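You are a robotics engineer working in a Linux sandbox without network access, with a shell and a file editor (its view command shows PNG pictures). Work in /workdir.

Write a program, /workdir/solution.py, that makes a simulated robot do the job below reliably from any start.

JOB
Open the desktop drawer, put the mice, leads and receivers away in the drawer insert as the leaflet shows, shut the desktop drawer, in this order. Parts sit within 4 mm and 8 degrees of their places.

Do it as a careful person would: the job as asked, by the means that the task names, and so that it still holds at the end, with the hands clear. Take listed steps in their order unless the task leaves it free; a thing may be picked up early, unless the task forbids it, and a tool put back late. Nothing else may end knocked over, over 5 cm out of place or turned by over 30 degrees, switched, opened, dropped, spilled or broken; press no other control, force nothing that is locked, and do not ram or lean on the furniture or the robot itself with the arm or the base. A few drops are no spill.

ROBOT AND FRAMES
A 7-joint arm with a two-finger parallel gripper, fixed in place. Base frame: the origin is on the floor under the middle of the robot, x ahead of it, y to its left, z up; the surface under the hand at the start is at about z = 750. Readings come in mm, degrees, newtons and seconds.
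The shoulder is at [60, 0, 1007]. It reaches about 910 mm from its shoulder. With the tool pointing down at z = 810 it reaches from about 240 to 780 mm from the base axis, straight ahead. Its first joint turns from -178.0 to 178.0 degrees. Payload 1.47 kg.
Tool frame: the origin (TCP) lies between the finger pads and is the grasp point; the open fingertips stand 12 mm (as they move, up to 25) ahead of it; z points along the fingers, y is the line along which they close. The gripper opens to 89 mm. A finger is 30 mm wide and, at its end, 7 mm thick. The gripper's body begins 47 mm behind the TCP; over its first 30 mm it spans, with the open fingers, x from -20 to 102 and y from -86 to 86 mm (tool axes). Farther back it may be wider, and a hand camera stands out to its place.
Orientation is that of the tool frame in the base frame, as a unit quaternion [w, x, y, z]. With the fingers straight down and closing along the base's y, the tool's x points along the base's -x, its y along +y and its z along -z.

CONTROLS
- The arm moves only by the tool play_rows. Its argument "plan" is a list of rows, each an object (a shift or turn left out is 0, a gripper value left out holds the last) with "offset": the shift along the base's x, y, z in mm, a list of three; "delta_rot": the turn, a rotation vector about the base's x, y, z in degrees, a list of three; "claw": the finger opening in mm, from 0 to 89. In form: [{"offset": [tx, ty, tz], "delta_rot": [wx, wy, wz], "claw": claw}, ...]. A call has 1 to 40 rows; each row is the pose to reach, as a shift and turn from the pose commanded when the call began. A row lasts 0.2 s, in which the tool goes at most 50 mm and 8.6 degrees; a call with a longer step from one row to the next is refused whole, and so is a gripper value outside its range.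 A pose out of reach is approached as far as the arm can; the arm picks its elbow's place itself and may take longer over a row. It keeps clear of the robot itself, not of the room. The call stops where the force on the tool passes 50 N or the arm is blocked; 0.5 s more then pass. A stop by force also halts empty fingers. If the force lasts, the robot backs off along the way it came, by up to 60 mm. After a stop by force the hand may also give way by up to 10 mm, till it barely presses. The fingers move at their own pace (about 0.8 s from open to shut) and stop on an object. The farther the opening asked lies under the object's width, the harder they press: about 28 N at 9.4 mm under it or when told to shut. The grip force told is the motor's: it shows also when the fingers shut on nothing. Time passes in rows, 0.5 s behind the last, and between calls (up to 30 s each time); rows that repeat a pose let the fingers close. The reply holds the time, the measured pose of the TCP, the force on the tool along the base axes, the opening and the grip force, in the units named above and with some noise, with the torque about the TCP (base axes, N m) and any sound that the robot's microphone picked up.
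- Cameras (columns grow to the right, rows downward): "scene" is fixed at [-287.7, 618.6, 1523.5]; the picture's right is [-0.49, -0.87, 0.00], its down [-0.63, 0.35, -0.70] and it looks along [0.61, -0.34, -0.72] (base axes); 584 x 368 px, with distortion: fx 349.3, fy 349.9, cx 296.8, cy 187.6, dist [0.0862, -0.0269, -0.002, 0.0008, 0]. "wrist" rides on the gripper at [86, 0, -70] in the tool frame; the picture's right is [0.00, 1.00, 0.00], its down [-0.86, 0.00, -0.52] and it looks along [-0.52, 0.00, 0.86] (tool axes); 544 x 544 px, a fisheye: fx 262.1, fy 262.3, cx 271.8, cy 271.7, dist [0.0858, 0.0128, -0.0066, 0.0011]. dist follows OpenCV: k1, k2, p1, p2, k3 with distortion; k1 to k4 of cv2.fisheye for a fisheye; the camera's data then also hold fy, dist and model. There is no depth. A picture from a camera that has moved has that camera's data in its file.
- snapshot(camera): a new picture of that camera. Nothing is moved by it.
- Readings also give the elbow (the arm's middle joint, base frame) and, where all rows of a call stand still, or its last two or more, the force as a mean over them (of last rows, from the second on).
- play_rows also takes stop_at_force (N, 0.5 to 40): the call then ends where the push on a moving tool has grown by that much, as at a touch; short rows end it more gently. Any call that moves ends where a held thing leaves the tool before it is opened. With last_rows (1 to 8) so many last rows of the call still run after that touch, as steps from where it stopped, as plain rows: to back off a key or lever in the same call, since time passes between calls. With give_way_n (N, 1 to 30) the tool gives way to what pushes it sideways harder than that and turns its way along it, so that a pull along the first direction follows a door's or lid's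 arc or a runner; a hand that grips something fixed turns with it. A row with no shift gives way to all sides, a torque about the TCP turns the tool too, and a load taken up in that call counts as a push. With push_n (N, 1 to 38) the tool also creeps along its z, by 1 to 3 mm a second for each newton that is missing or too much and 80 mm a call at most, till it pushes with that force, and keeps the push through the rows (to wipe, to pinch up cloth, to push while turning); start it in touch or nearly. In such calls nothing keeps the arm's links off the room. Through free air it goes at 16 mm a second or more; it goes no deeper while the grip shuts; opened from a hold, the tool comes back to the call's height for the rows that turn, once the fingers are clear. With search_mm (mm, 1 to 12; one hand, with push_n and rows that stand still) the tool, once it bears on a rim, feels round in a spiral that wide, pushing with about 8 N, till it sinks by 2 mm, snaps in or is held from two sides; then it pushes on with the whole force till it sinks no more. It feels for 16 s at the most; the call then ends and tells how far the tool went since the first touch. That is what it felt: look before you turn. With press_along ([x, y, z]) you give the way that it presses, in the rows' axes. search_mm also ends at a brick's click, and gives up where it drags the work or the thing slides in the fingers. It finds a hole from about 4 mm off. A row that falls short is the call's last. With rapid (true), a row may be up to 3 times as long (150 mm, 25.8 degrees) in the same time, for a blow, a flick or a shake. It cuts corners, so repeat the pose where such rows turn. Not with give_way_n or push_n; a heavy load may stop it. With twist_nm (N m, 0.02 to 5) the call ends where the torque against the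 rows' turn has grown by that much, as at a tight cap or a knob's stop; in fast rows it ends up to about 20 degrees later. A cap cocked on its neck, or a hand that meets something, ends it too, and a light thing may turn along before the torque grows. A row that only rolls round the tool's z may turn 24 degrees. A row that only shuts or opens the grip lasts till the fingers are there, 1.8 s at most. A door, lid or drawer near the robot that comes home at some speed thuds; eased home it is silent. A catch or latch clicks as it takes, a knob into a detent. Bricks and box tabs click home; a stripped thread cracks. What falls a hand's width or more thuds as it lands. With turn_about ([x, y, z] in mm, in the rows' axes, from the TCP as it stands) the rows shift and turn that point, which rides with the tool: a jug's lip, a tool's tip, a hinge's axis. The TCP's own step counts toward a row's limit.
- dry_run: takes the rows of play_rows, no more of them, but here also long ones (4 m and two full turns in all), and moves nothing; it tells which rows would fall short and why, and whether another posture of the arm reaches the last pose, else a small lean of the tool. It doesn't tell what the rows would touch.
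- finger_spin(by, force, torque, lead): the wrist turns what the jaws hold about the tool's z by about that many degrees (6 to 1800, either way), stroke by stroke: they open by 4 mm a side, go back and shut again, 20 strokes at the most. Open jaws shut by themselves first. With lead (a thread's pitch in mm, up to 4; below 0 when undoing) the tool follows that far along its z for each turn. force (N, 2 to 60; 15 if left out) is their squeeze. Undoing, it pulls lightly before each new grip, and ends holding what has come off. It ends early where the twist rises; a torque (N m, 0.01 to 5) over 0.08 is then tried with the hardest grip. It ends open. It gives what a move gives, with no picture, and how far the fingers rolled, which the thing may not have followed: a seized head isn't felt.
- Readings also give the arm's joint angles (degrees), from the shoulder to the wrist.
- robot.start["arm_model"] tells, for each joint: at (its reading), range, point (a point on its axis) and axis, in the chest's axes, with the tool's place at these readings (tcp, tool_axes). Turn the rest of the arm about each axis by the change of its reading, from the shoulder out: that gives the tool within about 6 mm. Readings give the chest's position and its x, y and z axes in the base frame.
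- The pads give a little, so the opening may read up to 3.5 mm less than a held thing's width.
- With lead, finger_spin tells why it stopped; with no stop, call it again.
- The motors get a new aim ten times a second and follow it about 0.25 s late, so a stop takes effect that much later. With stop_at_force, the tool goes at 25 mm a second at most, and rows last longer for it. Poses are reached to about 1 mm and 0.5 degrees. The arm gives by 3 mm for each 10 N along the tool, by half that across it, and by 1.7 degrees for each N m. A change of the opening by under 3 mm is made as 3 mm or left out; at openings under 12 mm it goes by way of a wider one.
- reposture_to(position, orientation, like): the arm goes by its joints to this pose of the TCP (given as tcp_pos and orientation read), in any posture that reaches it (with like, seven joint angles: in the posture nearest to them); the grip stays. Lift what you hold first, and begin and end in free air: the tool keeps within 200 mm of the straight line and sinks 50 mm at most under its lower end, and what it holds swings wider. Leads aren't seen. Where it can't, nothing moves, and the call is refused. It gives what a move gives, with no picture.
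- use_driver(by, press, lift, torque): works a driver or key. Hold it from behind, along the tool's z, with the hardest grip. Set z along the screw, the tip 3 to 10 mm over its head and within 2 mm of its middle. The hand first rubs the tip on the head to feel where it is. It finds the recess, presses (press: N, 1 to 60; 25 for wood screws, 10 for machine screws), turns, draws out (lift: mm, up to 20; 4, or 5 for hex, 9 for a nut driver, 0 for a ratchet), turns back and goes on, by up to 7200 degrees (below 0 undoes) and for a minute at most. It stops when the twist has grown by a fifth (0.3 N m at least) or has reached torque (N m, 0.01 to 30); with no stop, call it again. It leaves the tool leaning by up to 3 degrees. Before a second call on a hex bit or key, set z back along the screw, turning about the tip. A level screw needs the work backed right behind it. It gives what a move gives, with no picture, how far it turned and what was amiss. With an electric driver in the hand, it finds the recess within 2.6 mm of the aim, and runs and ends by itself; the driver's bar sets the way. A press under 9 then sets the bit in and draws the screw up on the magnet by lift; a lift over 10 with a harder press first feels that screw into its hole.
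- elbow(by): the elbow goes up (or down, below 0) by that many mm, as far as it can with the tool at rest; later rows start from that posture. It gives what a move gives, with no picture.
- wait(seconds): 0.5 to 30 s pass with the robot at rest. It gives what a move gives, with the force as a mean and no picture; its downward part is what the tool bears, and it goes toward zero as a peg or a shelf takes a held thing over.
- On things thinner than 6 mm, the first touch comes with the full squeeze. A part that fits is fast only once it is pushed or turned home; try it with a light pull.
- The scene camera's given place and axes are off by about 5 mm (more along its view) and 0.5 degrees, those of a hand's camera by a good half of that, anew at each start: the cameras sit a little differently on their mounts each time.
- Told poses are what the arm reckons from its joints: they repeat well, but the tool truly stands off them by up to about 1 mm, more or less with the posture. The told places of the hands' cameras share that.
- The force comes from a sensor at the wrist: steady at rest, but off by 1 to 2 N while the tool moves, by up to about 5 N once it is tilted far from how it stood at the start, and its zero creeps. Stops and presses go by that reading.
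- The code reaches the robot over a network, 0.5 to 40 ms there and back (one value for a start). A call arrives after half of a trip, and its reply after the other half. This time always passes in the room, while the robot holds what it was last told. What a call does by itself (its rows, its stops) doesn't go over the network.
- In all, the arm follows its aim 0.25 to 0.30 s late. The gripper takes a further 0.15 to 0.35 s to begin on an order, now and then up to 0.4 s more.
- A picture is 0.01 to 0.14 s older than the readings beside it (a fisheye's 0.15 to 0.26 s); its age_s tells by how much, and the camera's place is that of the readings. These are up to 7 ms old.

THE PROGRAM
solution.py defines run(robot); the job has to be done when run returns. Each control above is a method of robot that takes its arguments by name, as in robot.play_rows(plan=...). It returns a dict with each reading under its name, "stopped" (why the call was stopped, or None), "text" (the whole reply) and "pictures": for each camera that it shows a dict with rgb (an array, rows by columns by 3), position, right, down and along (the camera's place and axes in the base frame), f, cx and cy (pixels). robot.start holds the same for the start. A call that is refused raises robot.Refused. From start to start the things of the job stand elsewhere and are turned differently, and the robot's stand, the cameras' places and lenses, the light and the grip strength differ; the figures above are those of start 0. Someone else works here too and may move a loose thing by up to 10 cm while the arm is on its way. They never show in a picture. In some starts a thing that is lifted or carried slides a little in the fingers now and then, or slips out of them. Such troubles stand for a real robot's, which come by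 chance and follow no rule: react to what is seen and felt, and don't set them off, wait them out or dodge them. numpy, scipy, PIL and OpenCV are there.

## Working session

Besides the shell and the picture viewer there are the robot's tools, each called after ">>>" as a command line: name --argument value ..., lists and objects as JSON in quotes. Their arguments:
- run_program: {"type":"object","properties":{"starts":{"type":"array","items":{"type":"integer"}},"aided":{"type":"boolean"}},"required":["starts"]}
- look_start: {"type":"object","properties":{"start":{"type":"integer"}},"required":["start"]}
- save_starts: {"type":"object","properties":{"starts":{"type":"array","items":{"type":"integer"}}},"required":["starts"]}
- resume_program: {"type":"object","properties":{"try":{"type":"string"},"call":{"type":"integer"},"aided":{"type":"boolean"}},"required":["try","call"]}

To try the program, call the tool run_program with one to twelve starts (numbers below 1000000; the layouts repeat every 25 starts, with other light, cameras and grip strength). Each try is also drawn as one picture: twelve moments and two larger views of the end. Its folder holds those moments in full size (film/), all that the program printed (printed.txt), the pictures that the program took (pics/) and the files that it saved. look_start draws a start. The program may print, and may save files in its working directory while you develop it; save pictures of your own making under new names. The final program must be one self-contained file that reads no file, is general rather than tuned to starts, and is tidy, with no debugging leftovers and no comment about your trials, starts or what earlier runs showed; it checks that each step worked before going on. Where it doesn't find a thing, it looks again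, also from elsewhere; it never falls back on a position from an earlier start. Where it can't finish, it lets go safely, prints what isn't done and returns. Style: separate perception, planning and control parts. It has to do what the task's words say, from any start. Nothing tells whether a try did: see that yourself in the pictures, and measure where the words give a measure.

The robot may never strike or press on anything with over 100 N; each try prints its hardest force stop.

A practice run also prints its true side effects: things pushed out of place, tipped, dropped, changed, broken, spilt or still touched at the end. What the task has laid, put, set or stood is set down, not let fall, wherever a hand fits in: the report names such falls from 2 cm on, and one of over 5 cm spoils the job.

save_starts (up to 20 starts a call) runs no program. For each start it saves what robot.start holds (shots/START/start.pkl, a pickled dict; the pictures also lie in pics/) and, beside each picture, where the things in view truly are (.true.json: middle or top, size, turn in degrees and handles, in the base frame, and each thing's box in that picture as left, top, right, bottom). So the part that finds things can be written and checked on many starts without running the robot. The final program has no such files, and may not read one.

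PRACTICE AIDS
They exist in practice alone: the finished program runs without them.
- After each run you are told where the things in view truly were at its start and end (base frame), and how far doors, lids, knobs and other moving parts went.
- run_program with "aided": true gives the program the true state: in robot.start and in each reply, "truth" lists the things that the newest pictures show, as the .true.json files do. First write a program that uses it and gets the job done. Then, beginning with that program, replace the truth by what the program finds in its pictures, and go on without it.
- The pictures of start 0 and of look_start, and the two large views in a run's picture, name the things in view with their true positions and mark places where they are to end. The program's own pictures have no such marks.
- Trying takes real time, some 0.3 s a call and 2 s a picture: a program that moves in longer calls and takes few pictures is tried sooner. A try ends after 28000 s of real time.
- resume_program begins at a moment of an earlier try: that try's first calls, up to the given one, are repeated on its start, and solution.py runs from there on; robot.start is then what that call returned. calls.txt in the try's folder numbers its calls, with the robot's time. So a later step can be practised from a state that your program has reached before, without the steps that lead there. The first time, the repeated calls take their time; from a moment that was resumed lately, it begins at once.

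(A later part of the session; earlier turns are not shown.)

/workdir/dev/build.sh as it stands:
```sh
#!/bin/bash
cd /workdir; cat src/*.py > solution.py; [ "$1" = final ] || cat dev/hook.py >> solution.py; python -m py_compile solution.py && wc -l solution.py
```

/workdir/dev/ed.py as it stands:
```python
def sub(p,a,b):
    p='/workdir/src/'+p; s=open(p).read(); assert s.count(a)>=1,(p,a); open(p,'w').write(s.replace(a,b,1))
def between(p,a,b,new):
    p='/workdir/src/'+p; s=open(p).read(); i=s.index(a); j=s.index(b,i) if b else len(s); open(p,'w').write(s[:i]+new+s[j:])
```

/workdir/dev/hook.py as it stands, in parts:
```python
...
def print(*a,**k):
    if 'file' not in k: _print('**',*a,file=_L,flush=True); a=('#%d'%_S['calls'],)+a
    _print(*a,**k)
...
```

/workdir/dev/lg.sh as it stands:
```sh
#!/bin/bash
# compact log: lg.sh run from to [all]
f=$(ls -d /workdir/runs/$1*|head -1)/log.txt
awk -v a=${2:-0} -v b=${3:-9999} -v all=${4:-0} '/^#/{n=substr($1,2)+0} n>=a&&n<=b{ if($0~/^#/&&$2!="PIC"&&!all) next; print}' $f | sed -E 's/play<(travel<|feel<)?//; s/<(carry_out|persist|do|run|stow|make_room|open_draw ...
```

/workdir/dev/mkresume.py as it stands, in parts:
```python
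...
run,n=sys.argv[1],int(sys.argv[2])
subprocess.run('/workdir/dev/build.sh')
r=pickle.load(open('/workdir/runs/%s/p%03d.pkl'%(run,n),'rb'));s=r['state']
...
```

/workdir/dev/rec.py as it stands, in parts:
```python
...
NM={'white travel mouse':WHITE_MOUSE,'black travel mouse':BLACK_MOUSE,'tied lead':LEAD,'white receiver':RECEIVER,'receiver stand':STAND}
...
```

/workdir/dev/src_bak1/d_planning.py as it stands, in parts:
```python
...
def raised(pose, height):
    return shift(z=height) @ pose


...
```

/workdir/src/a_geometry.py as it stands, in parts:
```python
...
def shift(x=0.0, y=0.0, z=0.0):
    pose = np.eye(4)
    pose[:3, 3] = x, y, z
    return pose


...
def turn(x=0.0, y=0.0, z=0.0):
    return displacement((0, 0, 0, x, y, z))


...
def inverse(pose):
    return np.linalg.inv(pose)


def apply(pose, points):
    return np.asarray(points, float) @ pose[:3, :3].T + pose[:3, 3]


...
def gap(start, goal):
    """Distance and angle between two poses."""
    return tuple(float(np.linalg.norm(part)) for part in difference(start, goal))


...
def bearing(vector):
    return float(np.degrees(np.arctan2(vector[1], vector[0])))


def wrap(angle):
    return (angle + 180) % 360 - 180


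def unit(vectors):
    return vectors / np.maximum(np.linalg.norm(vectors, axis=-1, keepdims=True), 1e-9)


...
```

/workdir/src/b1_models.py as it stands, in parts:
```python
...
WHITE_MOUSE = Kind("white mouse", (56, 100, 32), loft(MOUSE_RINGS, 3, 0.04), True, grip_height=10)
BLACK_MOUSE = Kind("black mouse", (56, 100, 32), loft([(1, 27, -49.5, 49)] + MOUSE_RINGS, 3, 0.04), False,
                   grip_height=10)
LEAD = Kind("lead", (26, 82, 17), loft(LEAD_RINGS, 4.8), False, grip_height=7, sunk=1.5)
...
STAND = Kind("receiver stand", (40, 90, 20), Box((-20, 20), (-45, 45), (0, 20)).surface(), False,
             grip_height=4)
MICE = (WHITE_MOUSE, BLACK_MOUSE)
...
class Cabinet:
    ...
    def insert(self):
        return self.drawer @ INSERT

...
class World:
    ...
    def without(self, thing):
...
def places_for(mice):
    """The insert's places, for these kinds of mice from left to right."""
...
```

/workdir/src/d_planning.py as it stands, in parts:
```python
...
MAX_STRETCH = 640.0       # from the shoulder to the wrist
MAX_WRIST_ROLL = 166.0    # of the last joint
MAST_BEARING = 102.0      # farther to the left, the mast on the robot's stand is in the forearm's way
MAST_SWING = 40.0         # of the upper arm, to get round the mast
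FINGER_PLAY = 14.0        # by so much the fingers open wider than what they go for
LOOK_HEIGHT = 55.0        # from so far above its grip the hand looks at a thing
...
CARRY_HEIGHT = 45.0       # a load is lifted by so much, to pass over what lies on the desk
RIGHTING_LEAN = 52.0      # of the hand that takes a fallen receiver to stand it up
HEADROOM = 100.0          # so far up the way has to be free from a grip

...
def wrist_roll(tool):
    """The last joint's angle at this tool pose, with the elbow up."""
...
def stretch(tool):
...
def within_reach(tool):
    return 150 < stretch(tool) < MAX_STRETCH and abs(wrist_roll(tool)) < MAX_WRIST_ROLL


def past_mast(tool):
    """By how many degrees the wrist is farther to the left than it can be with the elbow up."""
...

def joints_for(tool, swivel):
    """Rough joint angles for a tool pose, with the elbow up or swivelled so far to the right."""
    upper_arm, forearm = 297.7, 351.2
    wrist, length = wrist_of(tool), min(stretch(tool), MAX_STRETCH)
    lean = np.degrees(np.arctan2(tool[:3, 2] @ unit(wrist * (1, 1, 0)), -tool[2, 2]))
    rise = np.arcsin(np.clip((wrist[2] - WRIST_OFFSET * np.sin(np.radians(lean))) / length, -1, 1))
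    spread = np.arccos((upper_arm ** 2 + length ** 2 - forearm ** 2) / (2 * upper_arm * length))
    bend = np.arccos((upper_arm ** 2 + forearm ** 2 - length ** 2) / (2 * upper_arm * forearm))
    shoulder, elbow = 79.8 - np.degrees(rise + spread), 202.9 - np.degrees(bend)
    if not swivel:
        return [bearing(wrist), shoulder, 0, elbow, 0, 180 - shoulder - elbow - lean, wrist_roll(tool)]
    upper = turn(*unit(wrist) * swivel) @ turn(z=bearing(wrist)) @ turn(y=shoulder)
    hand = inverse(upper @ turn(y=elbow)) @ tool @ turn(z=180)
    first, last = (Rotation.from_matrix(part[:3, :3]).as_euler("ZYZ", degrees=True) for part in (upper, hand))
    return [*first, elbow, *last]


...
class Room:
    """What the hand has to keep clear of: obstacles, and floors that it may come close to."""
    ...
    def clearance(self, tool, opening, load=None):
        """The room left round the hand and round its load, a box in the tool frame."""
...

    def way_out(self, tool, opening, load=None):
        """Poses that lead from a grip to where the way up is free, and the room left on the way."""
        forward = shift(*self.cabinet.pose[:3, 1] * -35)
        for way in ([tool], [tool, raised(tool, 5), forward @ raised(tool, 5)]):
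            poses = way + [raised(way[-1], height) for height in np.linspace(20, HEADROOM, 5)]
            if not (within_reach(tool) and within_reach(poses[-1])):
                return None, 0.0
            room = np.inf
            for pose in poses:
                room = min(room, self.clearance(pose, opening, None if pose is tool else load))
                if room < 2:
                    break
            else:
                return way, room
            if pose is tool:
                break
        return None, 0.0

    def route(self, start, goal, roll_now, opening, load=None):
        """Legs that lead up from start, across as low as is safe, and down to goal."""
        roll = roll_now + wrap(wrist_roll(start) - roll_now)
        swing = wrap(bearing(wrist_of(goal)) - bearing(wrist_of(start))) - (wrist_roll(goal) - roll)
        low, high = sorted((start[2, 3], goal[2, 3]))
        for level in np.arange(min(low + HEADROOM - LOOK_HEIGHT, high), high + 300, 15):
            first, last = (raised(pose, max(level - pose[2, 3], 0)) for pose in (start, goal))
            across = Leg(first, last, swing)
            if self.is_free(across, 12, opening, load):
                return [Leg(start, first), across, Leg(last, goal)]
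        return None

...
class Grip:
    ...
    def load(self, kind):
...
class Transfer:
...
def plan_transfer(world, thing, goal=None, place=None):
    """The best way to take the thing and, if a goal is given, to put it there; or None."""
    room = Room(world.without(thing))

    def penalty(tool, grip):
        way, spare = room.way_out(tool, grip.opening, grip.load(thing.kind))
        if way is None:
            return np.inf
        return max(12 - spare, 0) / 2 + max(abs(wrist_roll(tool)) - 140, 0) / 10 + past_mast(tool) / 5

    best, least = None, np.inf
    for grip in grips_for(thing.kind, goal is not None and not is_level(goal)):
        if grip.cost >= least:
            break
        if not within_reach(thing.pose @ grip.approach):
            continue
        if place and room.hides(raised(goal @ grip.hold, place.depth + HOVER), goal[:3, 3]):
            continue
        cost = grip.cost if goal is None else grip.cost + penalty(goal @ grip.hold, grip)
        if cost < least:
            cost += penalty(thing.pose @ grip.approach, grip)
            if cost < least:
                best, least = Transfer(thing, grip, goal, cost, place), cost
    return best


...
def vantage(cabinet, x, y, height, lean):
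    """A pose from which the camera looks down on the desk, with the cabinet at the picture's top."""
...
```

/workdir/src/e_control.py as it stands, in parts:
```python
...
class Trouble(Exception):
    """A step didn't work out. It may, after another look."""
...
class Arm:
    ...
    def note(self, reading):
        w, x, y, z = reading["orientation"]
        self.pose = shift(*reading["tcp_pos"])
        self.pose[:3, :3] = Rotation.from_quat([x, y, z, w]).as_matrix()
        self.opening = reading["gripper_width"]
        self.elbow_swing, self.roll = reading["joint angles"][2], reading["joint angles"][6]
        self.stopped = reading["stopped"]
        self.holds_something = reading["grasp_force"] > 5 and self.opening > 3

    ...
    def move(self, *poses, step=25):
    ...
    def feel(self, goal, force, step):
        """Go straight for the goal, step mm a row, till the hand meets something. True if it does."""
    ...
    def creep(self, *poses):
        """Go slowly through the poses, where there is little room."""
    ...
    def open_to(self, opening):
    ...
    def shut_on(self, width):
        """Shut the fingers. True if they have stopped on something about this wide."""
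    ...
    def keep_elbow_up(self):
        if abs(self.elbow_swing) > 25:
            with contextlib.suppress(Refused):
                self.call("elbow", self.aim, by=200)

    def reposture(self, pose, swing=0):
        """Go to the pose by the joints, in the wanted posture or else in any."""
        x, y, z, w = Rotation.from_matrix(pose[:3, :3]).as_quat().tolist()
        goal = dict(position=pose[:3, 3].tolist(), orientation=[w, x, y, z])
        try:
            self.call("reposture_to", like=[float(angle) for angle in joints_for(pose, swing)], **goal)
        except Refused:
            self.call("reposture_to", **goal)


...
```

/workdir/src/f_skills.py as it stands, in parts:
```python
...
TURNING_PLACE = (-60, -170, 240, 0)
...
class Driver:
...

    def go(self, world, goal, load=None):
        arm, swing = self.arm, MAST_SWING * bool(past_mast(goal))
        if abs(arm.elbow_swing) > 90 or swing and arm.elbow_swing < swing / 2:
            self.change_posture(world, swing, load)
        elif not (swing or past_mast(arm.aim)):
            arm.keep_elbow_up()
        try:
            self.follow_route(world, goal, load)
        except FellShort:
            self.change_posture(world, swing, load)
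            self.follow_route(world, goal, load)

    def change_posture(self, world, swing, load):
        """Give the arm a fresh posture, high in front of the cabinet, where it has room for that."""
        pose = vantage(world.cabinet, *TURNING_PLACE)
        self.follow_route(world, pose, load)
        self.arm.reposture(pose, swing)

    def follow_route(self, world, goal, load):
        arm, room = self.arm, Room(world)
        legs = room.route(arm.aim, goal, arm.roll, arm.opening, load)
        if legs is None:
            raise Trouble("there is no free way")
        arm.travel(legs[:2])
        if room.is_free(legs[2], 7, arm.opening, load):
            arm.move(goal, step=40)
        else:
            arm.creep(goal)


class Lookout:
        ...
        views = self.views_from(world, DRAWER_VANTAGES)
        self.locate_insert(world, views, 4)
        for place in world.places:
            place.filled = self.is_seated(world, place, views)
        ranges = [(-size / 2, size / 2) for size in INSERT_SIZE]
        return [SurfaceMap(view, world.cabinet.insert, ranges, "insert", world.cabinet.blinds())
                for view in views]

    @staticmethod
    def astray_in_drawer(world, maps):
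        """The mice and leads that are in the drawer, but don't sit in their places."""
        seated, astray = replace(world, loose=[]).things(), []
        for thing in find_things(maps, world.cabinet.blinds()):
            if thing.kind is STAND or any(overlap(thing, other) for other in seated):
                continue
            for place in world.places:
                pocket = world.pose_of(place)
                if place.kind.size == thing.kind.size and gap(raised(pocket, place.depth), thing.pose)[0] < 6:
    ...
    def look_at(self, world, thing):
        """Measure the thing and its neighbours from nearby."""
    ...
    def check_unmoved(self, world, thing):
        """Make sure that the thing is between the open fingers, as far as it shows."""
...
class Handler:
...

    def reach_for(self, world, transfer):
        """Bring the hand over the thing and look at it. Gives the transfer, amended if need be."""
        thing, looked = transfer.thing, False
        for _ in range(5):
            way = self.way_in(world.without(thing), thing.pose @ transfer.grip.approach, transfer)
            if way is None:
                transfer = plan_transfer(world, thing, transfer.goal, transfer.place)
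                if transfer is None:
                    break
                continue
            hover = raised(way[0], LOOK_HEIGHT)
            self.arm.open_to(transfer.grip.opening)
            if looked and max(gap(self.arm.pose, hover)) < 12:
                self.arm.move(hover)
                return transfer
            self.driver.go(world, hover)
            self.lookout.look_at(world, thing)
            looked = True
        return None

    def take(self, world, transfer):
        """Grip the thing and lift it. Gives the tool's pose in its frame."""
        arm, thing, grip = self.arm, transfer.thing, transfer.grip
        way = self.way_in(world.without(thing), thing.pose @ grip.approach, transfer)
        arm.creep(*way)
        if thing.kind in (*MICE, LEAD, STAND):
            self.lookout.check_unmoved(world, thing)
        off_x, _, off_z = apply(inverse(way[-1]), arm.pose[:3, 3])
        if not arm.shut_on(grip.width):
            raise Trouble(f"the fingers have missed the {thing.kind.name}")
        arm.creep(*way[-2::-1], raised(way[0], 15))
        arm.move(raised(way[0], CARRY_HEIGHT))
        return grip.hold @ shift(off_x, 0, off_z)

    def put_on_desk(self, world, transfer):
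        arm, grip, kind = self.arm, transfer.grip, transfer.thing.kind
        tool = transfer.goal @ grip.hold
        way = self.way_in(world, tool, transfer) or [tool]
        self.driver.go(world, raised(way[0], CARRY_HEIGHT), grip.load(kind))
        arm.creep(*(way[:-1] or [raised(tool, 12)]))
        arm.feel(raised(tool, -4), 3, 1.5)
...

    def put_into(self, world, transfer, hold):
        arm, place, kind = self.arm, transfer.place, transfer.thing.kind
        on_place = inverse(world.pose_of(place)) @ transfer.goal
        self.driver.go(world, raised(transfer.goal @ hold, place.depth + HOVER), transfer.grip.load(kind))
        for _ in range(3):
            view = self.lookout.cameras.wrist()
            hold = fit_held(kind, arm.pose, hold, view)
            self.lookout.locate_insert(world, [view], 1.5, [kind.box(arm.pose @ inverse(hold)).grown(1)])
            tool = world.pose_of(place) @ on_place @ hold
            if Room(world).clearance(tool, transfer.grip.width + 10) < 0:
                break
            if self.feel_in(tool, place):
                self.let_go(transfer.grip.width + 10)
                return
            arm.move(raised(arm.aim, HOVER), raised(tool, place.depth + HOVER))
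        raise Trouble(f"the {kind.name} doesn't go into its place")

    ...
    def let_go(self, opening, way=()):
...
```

```bash
cd /workdir/dev; cat > /tmp/e.py <<'E'
import sys; sys.path.insert(0,'/workdir/dev')
from ed import *
sub('d_planning.py',"MAST_SWING = 40.0         # of the upper arm, to get round the mast","MAST_SWIVEL = 30.0        # of the elbow, to get round the mast")
sub('d_planning.py',"""    return 150 < stretch(tool) < MAX_STRETCH and abs(wrist_roll(tool)) < MAX_WRIST_ROLL
""","""    roll = wrist_roll(tool) + swivel_for(tool)
    return 150 < stretch(tool) < MAX_STRETCH and abs(roll) < MAX_WRIST_ROLL
""")
sub('d_planning.py','''def joints_for(''','''def swivel_for(tool):
    return MAST_SWIVEL if past_mast(tool) else 0


def joints_for(''')
between('d_planning.py','    def way_out(self','    def route(','''    def way_out(self, tool, opening, load=None):
        """Poses that lead from a grip to where the way up is free, and the room left on the way.

        From under the drawer's handle a load is drawn forward. Empty fingers pass along the thing.
        """
        if not (within_reach(tool) and within_reach(raised(tool, HEADROOM))):
            return None, 0.0
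        at_grip = self.clearance(tool, opening)
        if at_grip < LEAST_ROOM:
            return None, 0.0
        forward, along = -self.cabinet.pose[:3, 1], unit(tool[:3, 0] * (1, 1, 0))
        sidestep = shift(*35 * (forward if load else along * np.sign(along @ forward)))
        for way in ([tool], [tool, raised(tool, 5), sidestep @ raised(tool, 5)]):
            room = at_grip
            for pose in way[1:] + [raised(way[-1], height) for height in np.linspace(20, HEADROOM, 5)]:
                room = min(room, self.clearance(pose, opening, load))
                if room < LEAST_ROOM:
                    break
            else:
                return way, room
        return None, 0.0

''')
sub('d_planning.py',"HEADROOM = 100.0 ","LEAST_ROOM = 2.0          # round the hand at a grip\nHEADROOM = 100.0 ")
sub('d_planning.py','''    def penalty(tool, grip):
        way, spare = room.way_out(tool, grip.opening, grip.load(thing.kind))
        if way is None:
            return np.inf
''','''    def penalty(tool, grip, straight=False):
        way, spare = room.way_out(tool, grip.opening, grip.load(thing.kind))
        if way is None or len(way) > 1 and (straight or room.way_out(tool, grip.opening)[0] is None):
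            return np.inf
''')
sub('d_planning.py',"grip.cost + penalty(goal @ grip.hold, grip)","grip.cost + penalty(goal @ grip.hold, grip, bool(place))")

sub('e_control.py','''        self.elbow_swing, self.roll = reading["joint angles"][2], reading["joint angles"][6]
''','''        _, shoulder, self.twist, _, _, _, self.roll = reading["joint angles"]
        self.swivel = np.degrees(np.arcsin(np.sin(np.radians(shoulder)) * np.sin(np.radians(self.twist))))
''')
sub('e_control.py','abs(self.elbow_swing) > 25','abs(self.twist) > 25')
sub('e_control.py','def reposture(self, pose, swing=0)','def reposture(self, pose, swivel=0)')
sub('e_control.py','joints_for(pose, swing)','joints_for(pose, swivel)')
between('f_skills.py','    def go(self, world','    def follow_route(','''    def go(self, world, goal, load=None):
        arm, swivel = self.arm, swivel_for(goal)
        if abs(arm.swivel - swivel) > 20 or not swivel and abs(arm.twist) > 80:
            self.change_posture(world, swivel, load)
        elif not (swivel or past_mast(arm.aim)):
            arm.keep_elbow_up()
        try:
            self.follow_route(world, goal, load)
        except FellShort:
            self.change_posture(world, swivel, load)
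            self.follow_route(world, goal, load)

    def change_posture(self, world, swivel, load):
        """Give the arm a fresh posture, high in front of the cabinet, where it has room for that."""
        pose = vantage(world.cabinet, *TURNING_PLACE)
        self.follow_route(world, pose, load)
        self.arm.reposture(pose, swivel)

''')
between('f_skills.py','    @staticmethod\n    def way_in(','    def put_into(','''    def reach_for(self, world, transfer):
        """Bring the hand over the thing and look at it. Gives the transfer, amended if need be."""
        thing, looked = transfer.thing, False
        for _ in range(5):
            way_in, way_out = Room(world.without(thing)).ways(thing.pose @ transfer.grip.approach, transfer)
            if not (way_in and way_out):
                transfer = plan_transfer(world, thing, transfer.goal, transfer.place)
                if transfer is None:
                    break
                continue
            hover = raised(way_in[-1], LOOK_HEIGHT)
            self.arm.open_to(transfer.grip.opening)
            if looked and max(gap(self.arm.pose, hover)) < 12:
                self.arm.move(hover)
                return transfer
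            self.driver.go(world, hover)
            self.lookout.look_at(world, thing)
            looked = True
        return None

    def take(self, world, transfer):
        """Grip the thing and lift it. Gives the tool's pose in its frame."""
        arm, thing, grip = self.arm, transfer.thing, transfer.grip
        tool = thing.pose @ grip.approach
        empty, loaded = Room(world.without(thing)).ways(tool, transfer)
        arm.creep(*empty[::-1])
        if thing.kind in (*MICE, LEAD, STAND):
            self.lookout.check_unmoved(world, thing)
        off_x, _, off_z = apply(inverse(tool), arm.pose[:3, 3])
        if not arm.shut_on(grip.width):
            raise Trouble(f"the fingers have missed the {thing.kind.name}")
        arm.creep(*loaded[1:], raised(loaded[-1], 15))
        arm.move(raised(loaded[-1], CARRY_HEIGHT))
        return grip.hold @ shift(off_x, 0, off_z)

    def put_on_desk(self, world, transfer):
        arm, grip, kind = self.arm, transfer.grip, transfer.thing.kind
        tool = transfer.goal @ grip.hold
        empty, loaded = (way or [tool] for way in Room(world).ways(tool, transfer))
        self.driver.go(world, raised(loaded[-1], CARRY_HEIGHT), grip.load(kind))
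        arm.creep(*(loaded[:0:-1] or [raised(tool, 12)]))
        arm.feel(raised(tool, -4), 3, 1.5)
        self.let_go(grip.opening, empty[1:])

''')
sub('f_skills.py','way_in, way_out = Room(world.without(thing)).ways(thing.pose @ transfer.grip.approach, transfer)\n            if not (way_in and way_out):','empty, loaded = Room(world.without(thing)).ways(thing.pose @ transfer.grip.approach, transfer)\n            if not (empty and loaded):')
sub('f_skills.py','raised(way_in[-1], LOOK_HEIGHT)','raised(empty[-1], LOOK_HEIGHT)')
sub('d_planning.py','    def route(','''    def ways(self, tool, transfer):
        """The ways out from the transfer's grip at this pose, with empty fingers and with the load."""
        grip = transfer.grip
        return [self.way_out(tool, grip.opening, load)[0] for load in (None, grip.load(transfer.thing.kind))]

    def route(''')
E
python /tmp/e.py; ./build.sh; cat t9.py; cd ..; time python dev/t9.py 2>&1 | cut -c1-220
```

```text
2067 solution.py
from t8 import *
class Bare:
    def shows_bare(s,p): return np.ones(len(p),bool)
def d(tr):
    h=tr.grip.hold
    return '%s az%d l%d c%.0f'%(tr.thing.kind.name[0],bearing(h[:3,0]),round(np.degrees(np.arcsin(h[2,0]))),tr.cost)
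for i in map(int,sys.argv[1:]) if sys.argv[1:] else range(25):
    cab,th=layout(i);W=World(cab,places_for([WHITE_MOUSE]*2+[BLACK_MOUSE]*2),th,[Bare()]);t0=time.time();out=[];home=None
    def park(things):
        global home
        tr=plan_making_room(W,things)
        if not tr: out.append('NOPARK '+things[0].kind.name);return False
        if tr.thing.kind is STAND and home is None: home=tr.thing.pose
        out.append('P:'+d(tr)+' d%d'%gap(tr.thing.pose,tr.goal)[0]);W.loose=W.without(tr.thing).loose+W.moved(tr.thing,tr.goal);return True
    for _ in range(15):
        t=in_the_way(W)
        if not t or not park(t): break
    out.append('OPEN');W.cabinet.opened=165.
    for k in STOWING_ORDER:
        for _ in range(6):
            if not W.empty_places(k): break
            tr=cheapest(plan_stowing(W,t) for t in W.all_loose(k))
            if tr: out.append(d(tr));W.loose=W.without(tr.thing).loose;tr.place.filled=True
            elif not park(W.all_loose(k)): break
    W.cabinet.opened=0
    if home is not None: out.append('home %s'%bool(plan_transfer(W,W.all_loose(STAND)[0],home)))
    print(i,' | '.join(out),round(time.time()-t0,1),flush=True)
0 P:w az90 l0 c0 d162 | P:l az90 l0 c2 d180 | OPEN | w az90 l10 c2 | w az90 l10 c3 | b az90 l10 c2 | b az90 l10 c5 | l az90 l10 c3 | l az-90 l0 c4 | r az90 l0 c4 | r az90 l0 c4 4.0
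1 P:w az90 l18 c8 d157 | P:w az90 l0 c0 d137 | P:b az90 l10 c2 d153 | P:l az90 l10 c5 d148 | OPEN | w az90 l10 c2 | w az90 l10 c3 | b az90 l10 c2 | b az90 l10 c3 | l az90 l10 c3 | l az-90 l0 c4 | r az90 l0 c4 | r az90 l0
2 P:w az90 l0 c0 d52 | P:l az90 l0 c0 d130 | P:l az90 l0 c0 d170 | P:r az90 l0 c2 d66 | OPEN | w az90 l10 c2 | w az90 l10 c5 | b az90 l10 c2 | b az90 l10 c3 | l az-90 l0 c3 | l az90 l10 c3 | r az90 l0 c4 | r az90 l0 c4 |
3 P:w az90 l0 c0 d105 | P:l az90 l0 c0 d108 | P:l az90 l0 c6 d158 | OPEN | w az90 l10 c2 | w az90 l10 c3 | b az90 l10 c2 | b az90 l0 c4 | l az90 l10 c3 | l az90 l10 c3 | r az90 l0 c4 | r az90 l0 c4 2.4
4 P:w az90 l0 c0 d80 | P:w az90 l0 c0 d72 | P:b az90 l10 c2 d235 | P:l az90 l0 c0 d52 | P:b az-90 l0 c0 d14 | OPEN | w az90 l10 c2 | w az90 l10 c3 | b az90 l10 c2 | b az90 l10 c3 | l az-90 l0 c3 | l az90 l10 c3 | r az90 
5 P:w az90 l0 c0 d181 | P:b az-90 l0 c0 d53 | P:b az90 l0 c0 d89 | P:w az-90 l0 c0 d55 | OPEN | w az90 l10 c2 | w az90 l10 c3 | b az90 l10 c2 | b az90 l10 c3 | l az-90 l0 c3 | l az90 l10 c3 | r az90 l0 c4 | r az90 l0 c4 
6 P:b az90 l0 c0 d258 | P:l az90 l18 c10 d185 | P:l az90 l0 c0 d10 | OPEN | w az90 l10 c2 | w az90 l10 c9 | b az-90 l0 c2 | b az90 l10 c3 | l az90 l10 c3 | l az90 l10 c3 | r az90 l0 c4 | r az90 l0 c4 7.7
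7 P:w az90 l0 c0 d113 | P:b az90 l0 c0 d71 | P:l az180 l18 c15 d181 | OPEN | w az90 l10 c2 | w az90 l10 c3 | b az90 l10 c2 | b az90 l10 c3 | l az90 l10 c3 | l az90 l10 c3 | r az90 l0 c4 | r az90 l0 c4 3.7
8 P:w az90 l0 c4 d263 | P:l az90 l0 c0 d37 | OPEN | w az90 l10 c2 | w az90 l10 c3 | b az-90 l0 c2 | b az-90 l10 c5 | l az-90 l0 c2 | l az90 l10 c3 | r az90 l0 c4 | r az90 l0 c4 3.4
9 P:w az-90 l-10 c5 d76 | P:l az90 l10 c2 d179 | OPEN | w az90 l10 c2 | w az90 l10 c7 | b az-90 l0 c3 | b az90 l0 c9 | l az90 l10 c3 | l az90 l10 c5 | r az90 l0 c6 | r az90 l0 c9 5.9
10 P:w az90 l0 c0 d82 | P:b az90 l0 c0 d111 | P:r az90 l0 c0 d37 | OPEN | w az90 l10 c2 | w az90 l10 c3 | b az-90 l0 c2 | b az90 l10 c3 | l az-90 l0 c3 | l az90 l10 c3 | r az90 l0 c4 | r az90 l0 c6 | home True 2.9
11 P:w az-90 l0 c1 d63 | P:b az-90 l0 c2 d96 | P:l az90 l0 c0 d72 | OPEN | w az90 l10 c2 | w az90 l10 c3 | b az90 l10 c2 | b az90 l10 c3 | l az-90 l0 c3 | l az90 l10 c3 | r az90 l0 c4 | r az90 l0 c4 1.7
12 P:w az90 l0 c0 d16 | P:b az90 l0 c0 d69 | P:l az90 l0 c0 d59 | P:l az-90 l0 c1 d131 | OPEN | w az90 l10 c2 | w az90 l10 c5 | b az90 l10 c2 | b az90 l10 c5 | l az90 l10 c3 | l az90 l10 c3 | r az90 l0 c4 | r az90 l0 c4 
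13 P:w az90 l0 c0 d200 | P:b az90 l0 c0 d74 | P:l az90 l0 c0 d36 | OPEN | w az90 l10 c2 | w az90 l10 c3 | b az90 l10 c2 | b az90 l10 c3 | l az-90 l0 c3 | l az90 l10 c3 | r az90 l0 c4 | r az90 l0 c4 2.6
14 P:w az-90 l-18 c6 d59 | P:b az-90 l0 c4 d179 | P:l az-90 l10 c2 d143 | OPEN | w az90 l10 c2 | w az90 l10 c4 | b az90 l10 c2 | b az90 l10 c3 | l az-90 l0 c3 | l az90 l10 c3 | r az90 l0 c4 | r az90 l0 c4 3.4
15 P:w az90 l10 c9 d186 | P:b az-90 l10 c3 d143 | P:l az90 l0 c0 d243 | OPEN | w az90 l10 c2 | w az90 l10 c3 | b az90 l10 c2 | b az-90 l0 c4 | l az90 l10 c3 | l az-90 l10 c5 | r az90 l0 c4 | r az90 l0 c4 2.7
16 P:b az90 l0 c0 d192 | OPEN | w az-90 l10 c4 | w az90 l0 c8 | b az90 l10 c2 | b az90 l10 c3 | l az-90 l0 c3 | P:l az90 l0 c8 d11 | l az90 l10 c3 | r az90 l0 c4 | r az90 l0 c4 3.7
17 P:w az90 l0 c0 d46 | P:w az-90 l10 c3 d76 | P:b az90 l0 c0 d13 | P:b az90 l0 c7 d148 | P:l az90 l0 c0 d42 | P:l az90 l10 c4 d159 | OPEN | w az90 l10 c2 | w az90 l10 c3 | b az90 l10 c6 | b az90 l10 c3 | l az90 l10 c3 |
18 P:w az-90 l-18 c8 d119 | P:l az90 l0 c0 d122 | P:l az90 l0 c0 d113 | OPEN | w az90 l10 c2 | w az90 l10 c3 | b az90 l10 c2 | b az90 l10 c3 | l az90 l10 c3 | l az90 l10 c3 | r az90 l0 c4 | r az90 l0 c4 1.9
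19 P:b az-90 l0 c2 d113 | P:b az90 l0 c0 d33 | P:l az90 l0 c0 d91 | P:r az90 l0 c0 d45 | OPEN | w az90 l10 c2 | w az90 l0 c6 | b az90 l10 c2 | b az90 l10 c3 | l az-90 l0 c3 | l az90 l10 c3 | r az90 l0 c4 | r az90 l0 c4 |
20 P:l az90 l0 c0 d111 | P:l az90 l10 c2 d99 | P:r az90 l0 c0 d37 | P:b az90 l-10 c2 d114 | OPEN | w az90 l10 c2 | w az90 l0 c4 | b az90 l10 c2 | b az90 l10 c3 | l az90 l10 c3 | l az90 l10 c3 | r az90 l0 c4 | r az90 l0 c
21 P:w az90 l0 c0 d161 | P:w az90 l0 c3 d87 | P:b az90 l0 c0 d103 | OPEN | w az-90 l0 c5 | w az90 l10 c3 | b az90 l10 c2 | b az90 l10 c3 | l az-90 l0 c3 | l az90 l10 c4 | r az90 l0 c4 | r az90 l0 c4 3.8
22 P:b az90 l-10 c2 d150 | P:l az-90 l10 c3 d135 | OPEN | w az90 l0 c3 | w az90 l28 c6 | b az90 l10 c2 | b az90 l10 c4 | l az90 l10 c3 | l az-90 l10 c6 | r az90 l0 c4 | r az90 l0 c4 2.3
23 P:w az90 l0 c0 d106 | P:b az90 l0 c0 d109 | P:l az90 l0 c0 d118 | OPEN | w az90 l10 c2 | w az90 l10 c3 | b az90 l10 c2 | b az90 l10 c3 | l az90 l10 c3 | l az90 l10 c3 | r az90 l0 c4 | r az90 l0 c4 2.5
24 P:l az90 l0 c0 d125 | P:l az90 l0 c0 d117 | P:w az90 l0 c0 d63 | OPEN | w az90 l10 c2 | w az90 l0 c8 | b az90 l10 c2 | b az90 l10 c7 | l az90 l10 c3 | l az90 l10 c3 | r az90 l0 c4 | r az90 l0 c4 5.3
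real	1m36.700s
user	1m36.724s
sys	0m0.076s
```

>>> run_program --starts '[9,100,101,103]' --aided true

```text
start 9: the program ran to its end; ended at 591 s after 306 calls; force stops 0; side effects: none; picture: runs/021_start9/film.png
truly, at the start (base frame, mm): desktop drawer middle [80.0, 672.0, 780.0], slid to 0.0 (shut 0.0, open 165.0); white travel mouse middle [5.0, 453.0, 766.0], turned -175.0 degrees; white travel mouse middle [-267.0, 490.0, 766.0], turned 117.0 degrees; black travel mouse middle [268.0, 379.0, 766.0], turned -135.0 degrees; black travel mouse middle [462.0, 535.0, 766.0], turned 157.0 degrees; tied lead middle [170.0, 536.0, 758.0], turned -25.0 degrees; white receiver middle [-148.0, 327.0, 775.0], turned 17.0 degrees; tied lead middle [160.0, 384.0, 758.0], turned 34.0 degrees; white receiver middle [-106.0, 340.0, 775.0], turned 17.0 degrees
truly, at the end (base frame, mm): desktop drawer middle [80.0, 672.0, 780.0], slid to 0.0 (shut 0.0, open 165.0); leaflet middle [80.0, 734.0, 971.0], turned 0.0 degrees; receiver stand middle [-127.0, 334.0, 760.0], turned 17.0 degrees
truly, parts that move: desktop drawer slides from 0 (shut) to 165 (open) mm: 0 at the start, 0 to 165 on the way, 0 at the end
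#19 Looking again, as the white mouse is no longer where it was.
#228 Looking again, as the arm fell short of where it should go.
#306 Everything is put away and the drawer is shut.
calls 306 pics 56 cpu 62 wall 526

start 100: the program ran to its end; ended at 469 s after 246 calls; force stops 0; side effects: none; picture: runs/021_start100/film.png
truly, at the start (base frame, mm): desktop drawer middle [532.0, 490.0, 780.0], slid to 0.0 (shut 0.0, open 165.0); white travel mouse middle [81.0, 520.0, 766.0], turned 22.0 degrees; white travel mouse middle [355.0, 370.0, 766.0], turned -63.0 degrees; black travel mouse middle [445.0, 56.0, 766.0], turned 71.0 degrees; black travel mouse middle [740.0, -31.0, 766.0], turned -115.0 degrees; tied lead middle [285.0, 272.0, 758.0], turned 62.0 degrees; white receiver middle [109.0, 405.0, 775.0], turned -37.0 degrees; tied lead middle [505.0, 330.0, 758.0], turned -158.0 degrees; white receiver middle [144.0, 378.0, 775.0], turned -37.0 degrees; receiver stand middle [126.0, 392.0, 760.0], turned -37.0 degrees
truly, at the end (base frame, mm): desktop drawer middle [532.0, 490.0, 780.0], slid to -0.0 (shut 0.0, open 165.0); leaflet middle [575.0, 533.0, 971.0], turned -45.0 degrees; receiver stand middle [127.0, 391.0, 760.0], turned -37.0 degrees
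truly, parts that move: desktop drawer slides from 0 (shut) to 165 (open) mm: 0 at the start, 0 to 165 on the way, -0 at the end
#246 Everything is put away and the drawer is shut.
calls 246 pics 46 cpu 34 wall 426

start 101: the program ran to its end; ended at 511 s after 272 calls; force stops 0; side effects: none; picture: runs/021_start101/film.png
truly, at the start (base frame, mm): desktop drawer middle [603.0, 490.0, 780.0], slid to 0.0 (shut 0.0, open 165.0); white travel mouse middle [328.0, 538.0, 766.0], turned -1.0 degrees; white travel mouse middle [458.0, 441.0, 766.0], turned 6.0 degrees; black travel mouse middle [730.0, 123.0, 766.0], turned -175.0 degrees; black travel mouse middle [614.0, 285.0, 766.0], turned -89.0 degrees; tied lead middle [523.0, 368.0, 758.0], turned -46.0 degrees; white receiver middle [176.0, 385.0, 775.0], turned -42.0 degrees; tied lead middle [572.0, 18.0, 758.0], turned 132.0 degrees; white receiver middle [209.0, 356.0, 775.0], turned -42.0 degrees; leaflet middle [646.0, 533.0, 971.0], turned -45.0 degrees; receiver stand middle [193.0, 371.0, 760.0], turned -42.0 degrees
truly, at the end (base frame, mm): desktop drawer middle [603.0, 490.0, 780.0], slid to -0.0 (shut 0.0, open 165.0); leaflet middle [646.0, 533.0, 971.0], turned -45.0 degrees; receiver stand middle [193.0, 371.0, 760.0], turned -42.0 degrees
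truly, parts that move: desktop drawer slides from 0 (shut) to 165 (open) mm: 0 at the start, 0 to 165 on the way, -0 at the end
#272 Everything is put away and the drawer is shut.
calls 272 pics 50 cpu 33 wall 466

start 103: the program ran to its end; ended at 645 s after 341 calls; force stops 0; side effects: none; picture: runs/021_start103/film.png
truly, at the start (base frame, mm): desktop drawer middle [673.0, -30.0, 780.0], slid to 0.0 (shut 0.0, open 165.0); white travel mouse middle [533.0, 383.0, 766.0], turned -89.0 degrees; white travel mouse middle [424.0, -40.0, 766.0], turned -24.0 degrees; black travel mouse middle [581.0, -458.0, 766.0], turned -8.0 degrees; black travel mouse middle [424.0, -443.0, 766.0], turned 154.0 degrees; tied lead middle [489.0, -195.0, 758.0], turned -146.0 degrees; white receiver middle [348.0, 211.0, 775.0], turned -97.0 degrees; tied lead middle [531.0, 15.0, 758.0], turned 179.0 degrees; white receiver middle [343.0, 168.0, 775.0], turned -97.0 degrees; leaflet middle [734.0, -30.0, 971.0], turned -90.0 degrees; receiver stand middle [346.0, 190.0, 760.0], turned -97.0 degrees
truly, at the end (base frame, mm): desktop drawer middle [673.0, -30.0, 780.0], slid to -0.0 (shut 0.0, open 165.0); leaflet middle [734.0, -30.0, 971.0], turned -90.0 degrees; receiver stand middle [346.0, 190.0, 760.0], turned -97.0 degrees
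truly, parts that move: desktop drawer slides from 0 (shut) to 165 (open) mm: 0 at the start, 0 to 165 on the way, -0 at the end; large binder clip handle turns from 0 (shut) to 32 (open) degrees: -0 at the start, -0 to -0 on the way, -0 at the end
#103 Looking again, as the thing slipped out of the fingers.
#129 Looking again, as the white mouse is no longer where it was.
#214 Looking again, as the thing slipped out of the fingers.
#341 Everything is put away and the drawer is shut.
calls 341 pics 68 cpu 65 wall 573
```

```bash
cd /workdir/dev; cat > ver.py <<'E'
# ver.py run...: true errors of the parts at the last drawer check (aided runs)
from rec import *
for run in sys.argv[1:]:
  for d in sorted(glob.glob('/workdir/runs/%s*'%run)):
    fs=sorted(glob.glob(d+'/p[0-9]*.pkl')); last=[]
    for f in fs[::-1]:
        r=pickle.load(open(f,'rb'))
        if 'check_drawer' in r['who']: last.append(r)
        if len(last)==2: break
    T={}
    for r in last:
        for t in r['truth'] or []: T[(t['name'],tuple(np.round(t['centre'],-1)))]=t
    dr=[t for t in T.values() if t['name']=='desktop drawer']
    cab=Cabinet(*last[0]['state']['cab']); out=[]
    ins=[t for t in T.values() if 'insert' in t['name']]
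    I=cab.insert
    if ins: I=shift(*ins[0]['centre'][:2],777)@turn(z=bearing(I[:3,0])+(wrap(ins[0]['yaw']-bearing(I[:3,0]))+45)%90-45)
    for p in places_for([WHITE_MOUSE]*2+[BLACK_MOUSE]*2):
        P=I@p.local@shift(z=p.kind.size[2]/2)
        c=[t for t in T.values() if NM.get(t['name']) is p.kind]
        if not c: out.append('none');continue
        t=min(c,key=lambda t:np.linalg.norm(t['centre']-P[:3,3])); e=apply(inverse(P),t['centre']); a=wrap(t['yaw']-bearing(P[:3,0]))
        out.append('%s %.1f z%.1f %.0f°'%(p.kind.name[0],np.hypot(*e[:2]),e[2],a))
    print(os.path.basename(d),'ins' if ins else 'est',' | '.join(out))
E
python ver.py 021; ./lg.sh 021_start9 215 230 1 | cut -c1-150
```

```text
021_start100 ins w 0.6 z0.0 0° | w 0.7 z0.0 0° | b 0.3 z0.0 0° | b 0.6 z0.0 0° | l 0.7 z0.0 0° | l 0.7 z0.0 0° | r 1.2 z-0.5 1° | r 0.2 z-0.5 0°
021_start101 ins w 0.9 z0.0 0° | w 0.3 z0.0 0° | b 0.3 z0.0 0° | b 0.9 z0.0 0° | l 0.6 z0.0 0° | l 1.6 z0.0 0° | r 0.2 z-0.5 0° | r 0.2 z-0.5 0°
021_start103 ins w 1.0 z0.0 0° | w 1.0 z0.0 0° | b 1.6 z0.0 0° | b 1.6 z0.0 0° | l 0.2 z0.0 0° | l 1.0 z0.0 0° | r 0.1 z-0.5 0° | r 1.1 z-0.5 0°
021_start9 ins w 1.2 z0.0 0° | w 0.2 z0.0 0° | b 1.6 z0.0 0° | b 1.2 z0.0 1° | l 1.2 z0.0 0° | l 2.2 z0.0 0° | r 0.1 z-0.5 0° | r 0.1 z-0.5 0°
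#215 PIC 41 put_into_next
 fit_held lead change [-0. 1.1 -0. 0.8 0.1 0.5] prior err [-0.6 0.8 0.1 0.1 0. -0.1] post err [-0.6 1.8 0.1 0.8 0.1 0.4]
 fit_insert 0.93 seen 0.05 change [-0.2 1.3 0. 0. 0. 0.2]
#216 t415 move<lower<feel_in<put_into 5 [-117.7 554. 818.6] e[0.6 0.2 0.3] w 26.0 g 27.6 F [0.1, 0.2, 0.0] j [86 29 24 110 -24 37 35] 
#217 t418 lower<feel_in<put_into 12 [-118.1 554.2 805.8] e[0.2 0.4 4. ] w 26.0 g 28.0 F [0.0, 0.4, 0.4] j [87 30 23 109 -25 36 36] TOUCH 11
 feel_in lead True probes 1 at [0.6 0.2 1. ]
#218 t420 open_to<let_go<put_into_next 3 [-118.1 554.2 805.8] e[0. 0. 0.] w 35.9 g 0.0 F [0.0, 0.3, 0.2] j [87 30 23 109 -25 36 36] 
#219 t421 move<let_go<put_into 6 [-118.5 554.1 860.8] e[-0.4 -0.1 0. ] w 35.9 g 0.1 F [-0.2, 0.4, 0.4] j [85 25 26 108 -21 43 33] 
#220 PIC 42 wrist_next
 fit lead 0.68 seen 1.00 change [0.3 -0.6 -0.7] err [0. 0.9 0. 0. 0. -0.4]
== TRANSFER receiver [-186.8 -272.1 -163.2] -> [198. -117.7 180. ] place az-90 lean0 cost 6.5
#221 t423 open_to<reach_for_next 3 [-118.4 554.1 860.7] e[-0.2 -0.1 -0.1] w 30.0 g 0.0 F [-0.1, 0.4, 0.0] j [85 25 26 108 -21 43 33] 
#222 t427 follow_route<go<reach_for 14 [-106. 339.1 875.9] e[0.1 -1. 0.1] w 30.0 g 0.2 F [0.1, 0.5, 0.0] j [107 -10 9 144 2 46 8] 
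#223 t429 move<follow_route<go<reach_for 5 [-106. 340. 857.9] e[0.1 -0.1 -0.1] w 30.0 g 0.0 F [0.0, 0.6, -0.1] j [107 -8 9 145 2 43 8] 
#224 PIC 43 look_at<reach_for_next
 fit receiver stand 0.83 seen 1.00 change [0.2 -0.2 0.3] err [0.1 -0.1 0. 0. 0. 0.3]
 fit receiver 0.94 seen 1.00 change [0.1 -0. -0.6] err [-0.1 0.4 0.5 0. 0. -0.2]
#225 t430 move<reach_for 5 [-106.1 340. 858.1] e[0.1 -0.4 0.1] w 30.0 g 0.1 F [0.1, 0.5, 0.2] j [107 -8 9 145 2 43 8] 
#226 t434 creep<take 12 [-106.1 340.4 812.2] e[0.1 0. 9.2] w 30.0 g 0.0 F [0.1, 0.5, 0.0] j [132 -1 -16 147 0 34 10] 
#227 t435 open_to<free_hand 3 [-106.1 340.4 812.2] e[0. 0. 0.] w 40.1 g 0.0 F [0.2, 0.7, -0.2] j [132 -1 -16 147 0 34 10] 
#228 t438 creep<free_hand 11 [-106.1 340.4 867. ] e[0. 0. -0.2] w 40.1 g 0.1 F [-0.1, 0.4, -0.1] j [135 -9 -19 144 -4 44 12] 
** Looking again, as the arm fell short of where it should go.
#229 t441 follow_route<go<views_from<check_drawer 14 [-6.1 488.2 939.8] e[-0.1 -0.1 -0.2] w 40.1 g 0.1 F [-0.3, 0.5, 0.3] j [118 -7 -20 138 -16 26 25]
#230 t443 move<follow_route<go<views_from 5 [-6.3 488.1 939.8] e[-0.3 -0.2 -0.2] w 40.1 g 0.1 F [-0.3, 0.3, 0.3] j [118 -7 -20 138 -16 26 25] 
```

```bash
cd /workdir/dev; ./lg.sh 021_start9 248 290 1 | grep '^#' | grep -v PIC | sed -E 's/ w [0-9.]+ g .* j / j /' | cut -c1-130 | awk 'NR<=34'; ./lg.sh 021_start9 205 214 1 | grep '^#' | sed -E 's/ w [0-9.]+ g .* j / j /'
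```

```text
#248 t482 reposture<change_posture<go<reach_for 0 [19.5 442.7 990. ] j [0 27 106 118 -28 73 27] 
#249 t484 follow_route<go<reach_for 8 [-104.6 340.9 902.8] e[1.3 0.1 -0.2] j [3 29 116 140 -31 58 34] 
#250 t486 move<follow_route<go<reach_for 5 [-104.5 340.8 857.9] e[1.4 0. -0.1] j [9 24 108 143 -31 49 32] 
#252 t487 move<reach_for 5 [-105.5 340.6 858.2] e[0.8 0.2 0.2] j [9 24 108 143 -31 49 32] 
#253 t490 creep<take 12 [-105.8 340.6 803.2] e[0.5 0.2 0.2] j [28 17 86 146 -29 36 30] 
#254 t492 shut_on<take_next 3 [-105.8 340.5 803.2] e[0.4 0.1 0.2] j [28 17 86 146 -29 36 30] 
#255 t493 creep<take 3 [-106.1 340.5 817.9] e[0.2 0.1 -0.1] j [20 17 94 146 -28 39 28] 
#256 t494 move<take 5 [-106.4 340.9 848.1] e[-0.1 0.5 0.1] j [10 21 105 144 -29 46 30] 
#257 t498 follow_route<change_posture<go<put_into 13 [20.5 443. 989.6] e[-0. -0. -0.4] j [-1 26 107 118 -27 72 26] 
#258 t499 move<follow_route<change_posture<go 5 [20.3 442.9 989.6] e[-0.2 -0.1 -0.4] j [-1 26 107 118 -27 72 26] 
#259 t499 reposture<change_posture<go<put_into 0 [20.3 442.9 989.6] j [-1 26 107 118 -27 72 26] 
#260 t500 reposture<change_posture<go<put_into 0 [20.3 442.9 989.6] j [-1 26 107 118 -27 72 26] 
#261 t503 follow_route<go<put_into 11 [278.7 495.1 888.1] e[0.2 -0.2 -0.1] j [9 41 71 105 -42 67 4] 
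#262 t504 move<follow_route<go<put_into 5 [278.3 495.5 843.5] e[-0.2 0.2 0.3] j [11 43 66 107 -46 62 6] 
#264 t506 move<lower<feel_in<put_into 5 [278.3 494.8 828.6] e[0.3 0.3 0.5] j [12 44 65 107 -47 60 7] 
#265 t510 lower<feel_in<put_into 15 [278.3 494.7 809.9] e[0.3 0.2 2.8] j [13 46 63 108 -49 59 8] TOUCH 15
#266 t511 open_to<let_go<put_into_next 3 [278.3 494.7 809.9] e[0. 0. 0.] j [13 46 63 108 -49 59 8] 
#267 t513 move<let_go<put_into 6 [278.5 494.3 864.4] e[0.2 -0.4 -0.5] j [10 42 68 106 -43 64 5] 
#269 t515 open_to<reach_for_next 3 [278.5 494.3 864.3] e[0.2 -0.3 -0.5] j [10 42 68 106 -43 64 5] 
#270 t519 follow_route<go<reach_for 20 [-148.3 327.6 879.4] e[-0. 0.2 -0.3] j [12 21 112 140 -25 52 34] 
#271 t521 move<follow_route<go<reach_for 5 [-148.1 327. 858.3] e[0.2 -0.4 0.3] j [15 18 108 142 -24 46 33] 
#273 t522 move<reach_for 5 [-149.1 326.8 858.3] e[-0.2 -0.4 0.3] j [15 18 108 142 -24 46 33] 
#274 t525 creep<take 12 [-149.1 326.8 802.9] e[-0.2 -0.4 -0.1] j [44 12 77 145 -20 34 30] 
#275 t527 shut_on<take_next 3 [-149.1 326.8 802.8] e[-0.2 -0.3 -0.2] j [44 12 77 145 -20 34 30] 
#276 t528 creep<take 4 [-149.2 327.1 818. ] e[-0.3 -0.1 0. ] j [32 9 90 144 -16 37 27] 
#277 t530 move<take 5 [-149.3 327.4 848.2] e[-0.4 0.2 0.2] j [16 15 106 143 -21 44 31] 
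#278 t533 follow_route<go<put_into 13 [-118.1 494.5 892.4] e[-0.2 0. -0.6] j [57 27 59 110 -26 59 38] 
#279 t535 move<follow_route<go<put_into 5 [-118.1 494.5 842.5] e[-0.2 0. -0.4] j [61 31 54 112 -31 53 41] 
#281 t536 move<lower<feel_in<put_into 5 [-118.3 494.3 828.1] e[0.1 0. -0.3] j [62 32 53 113 -33 52 42] 
#282 t540 lower<feel_in<put_into 14 [-118.3 494.8 810.4] e[0.1 0.5 3. ] j [63 34 51 113 -35 50 43] TOUCH 14
#283 t541 open_to<let_go<put_into_next 3 [-118.3 494.8 810.4] e[0. 0. 0.] j [63 34 51 113 -35 50 43] 
#284 t543 move<let_go<put_into 6 [-118.2 494.5 865.3] e[0.1 -0.3 -0.1] j [60 29 56 111 -28 56 39] 
#286 t546 follow_route<change_posture<go<views_from 13 [19.9 442.6 990.5] e[0.3 -0.5 0.5] j [30 -12 61 119 11 68 -4] 
#287 t548 move<follow_route<change_posture<go 5 [19.7 442.7 990.4] e[0.1 -0.4 0.4] j [30 -12 61 119 11 68 -4] 
#205 t402 creep<take 12 [101. 334.4 784.2] e[-0.3 0.2 0.1] j [72 -6 12 164 11 12 -16] 
#206 PIC 40 check_unmoved<take_next
#207 t403 shut_on<take_next 3 [101. 334.3 784.3] e[-0.2 0.1 0.2] j [73 -6 12 164 11 12 -17] 
#208 t404 creep<take 3 [101.3 334. 799. ] e[0. -0.2 -0.1] j [73 -10 12 164 11 16 -17] 
#209 t406 move<take 5 [101.2 334.3 829.1] e[-0.1 0.1 0. ] j [72 -17 12 163 11 24 -16] 
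#210 t409 follow_route<change_posture<go<put_into 13 [20.8 443.5 989.8] e[0.7 0.6 -0.2] j [72 -6 22 119 2 66 3] 
#211 t409 reposture<change_posture<go<put_into 0 [20.8 443.5 989.8] j [72 -6 22 119 2 66 3] 
#212 t410 reposture<change_posture<go<put_into 0 [19.8 442.7 989.5] j [72 -6 22 119 3 66 3] 
#213 t412 follow_route<go<put_into 9 [-117.9 554.1 878.4] e[0.1 0.4 0.2] j [84 22 27 108 -19 44 32] 
#214 t414 move<follow_route<go<put_into 5 [-117.6 553.7 833.8] e[0.4 0. 0.6] j [86 27 25 110 -23 38 34] 
```

```bash
cd /workdir; grep -n -i "refus\|reposture" runs/021_start9/calls.txt | cut -c1-250 | head; dev/lg.sh 021_start9 286 292 1 | sed -E 's/ w [0-9.]+ g .* j / j /' | grep '^#'; grep -c "reposture" runs/021_start10*/log.txt; dev/lg.sh 021_start103 98 132 | grep -v PIC | cut -c1-140
```

```text
2:2 4.4 s reposture_to
41:41 88.5 s reposture_to
94:94 211.9 s reposture_to
106:106 229.5 s reposture_to
127:127 265.9 s reposture_to
139:139 286.8 s reposture_to
160:160 328.1 s reposture_to
209:209 409.9 s reposture_to
245:245 482.0 s reposture_to
256:256 499.9 s reposture_to
#286 t546 follow_route<change_posture<go<views_from 13 [19.9 442.6 990.5] e[0.3 -0.5 0.5] j [30 -12 61 119 11 68 -4] 
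#287 t548 move<follow_route<change_posture<go 5 [19.7 442.7 990.4] e[0.1 -0.4 0.4] j [30 -12 61 119 11 68 -4] 
#288 t550 reposture<change_posture<go<views_from<check_drawer<shut_drawer 0 [20. 443.4 989.8] j [91 -6 4 119 1 66 5] 
#289 t551 follow_route<go<views_from<check_drawer 7 [-7.1 487.7 985.4] e[-0.7 -1.3 0.4] j [90 -11 9 134 -7 34 19] 
#290 t553 move<follow_route<go<views_from 5 [-6.7 488.5 939.8] e[-0.3 -0.5 -0.2] j [89 -7 10 138 -10 26 22] 
#291 t555 open_to<views_from<check_drawer<shut_drawer 3 [-6.7 488.6 939.9] e[-0.3 -0.3 -0.1] j [89 -7 10 138 -10 26 21] 
#292 PIC 55 views_from<check_drawer<shut_drawer
runs/021_start100/log.txt:1
runs/021_start101/log.txt:1
runs/021_start103/log.txt:2
** Looking again, as the thing slipped out of the fingers.
 fit_insert 0.92 seen 1.00 change [-0.2 -0.1 0. 0. 0. 0.1]
 fit white mouse 0.34 seen 1.00 change [-0. 0.1 2.5] err [-226.5 167.2 18. 0. 0. 2.6]
 fit white mouse 0.31 seen 1.00 change [-3.3 -0.9 -178.4] err [-145.8 166.4 18. -0. -0. -178.3]
 fit black mouse 0.24 seen 1.00 change [1. 0.1 0.3] err [60.5 -382.7 18. 0. 0. 116.3]
 fit black mouse 0.25 seen 1.00 change [0.8 -0. -4.9] err [-85.1 292.7 18. 0. 0. -86.9]
 fit lead 0.21 seen 1.00 change [2.5 -0.8 -6. ] err [-118. 172.3 21. 0. 0. -6. ]
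 fit lead 0.29 seen 1.00 change [0.5 -1. 0.4] err [18. 172.5 21. 0. 0. 0.4]
 fit receiver 0.30 seen 1.00 change [-1.2 -6.2 -0.6] err [-19.3 143.5 7.5 0. 0. 6.4]
 fit receiver 0.30 seen 1.00 change [1.9 -5.7 1.4] err [376.7 193. 7.5 0. 0. 8.4]
 find_things []
 find_things ['white mouse[532. 386.]', 'lead[386. -210.]', 'white mouse[370. -130.]', 'lead[386. 49.]', 'black mouse[581. -458.]', 'black m
 receivers_in 2
== TRANSFER white mouse [-415.1 -82.6 -0.5] -> [-126. -77.7 0. ] place az90 lean10 cost 2.1
 fit white mouse 0.07 seen 1.00 change [4.7 0.3 -176.9] err [54.5 33.1 0. -0. -0. -176.3]
** Looking again, as the white mouse is no longer where it was.
```

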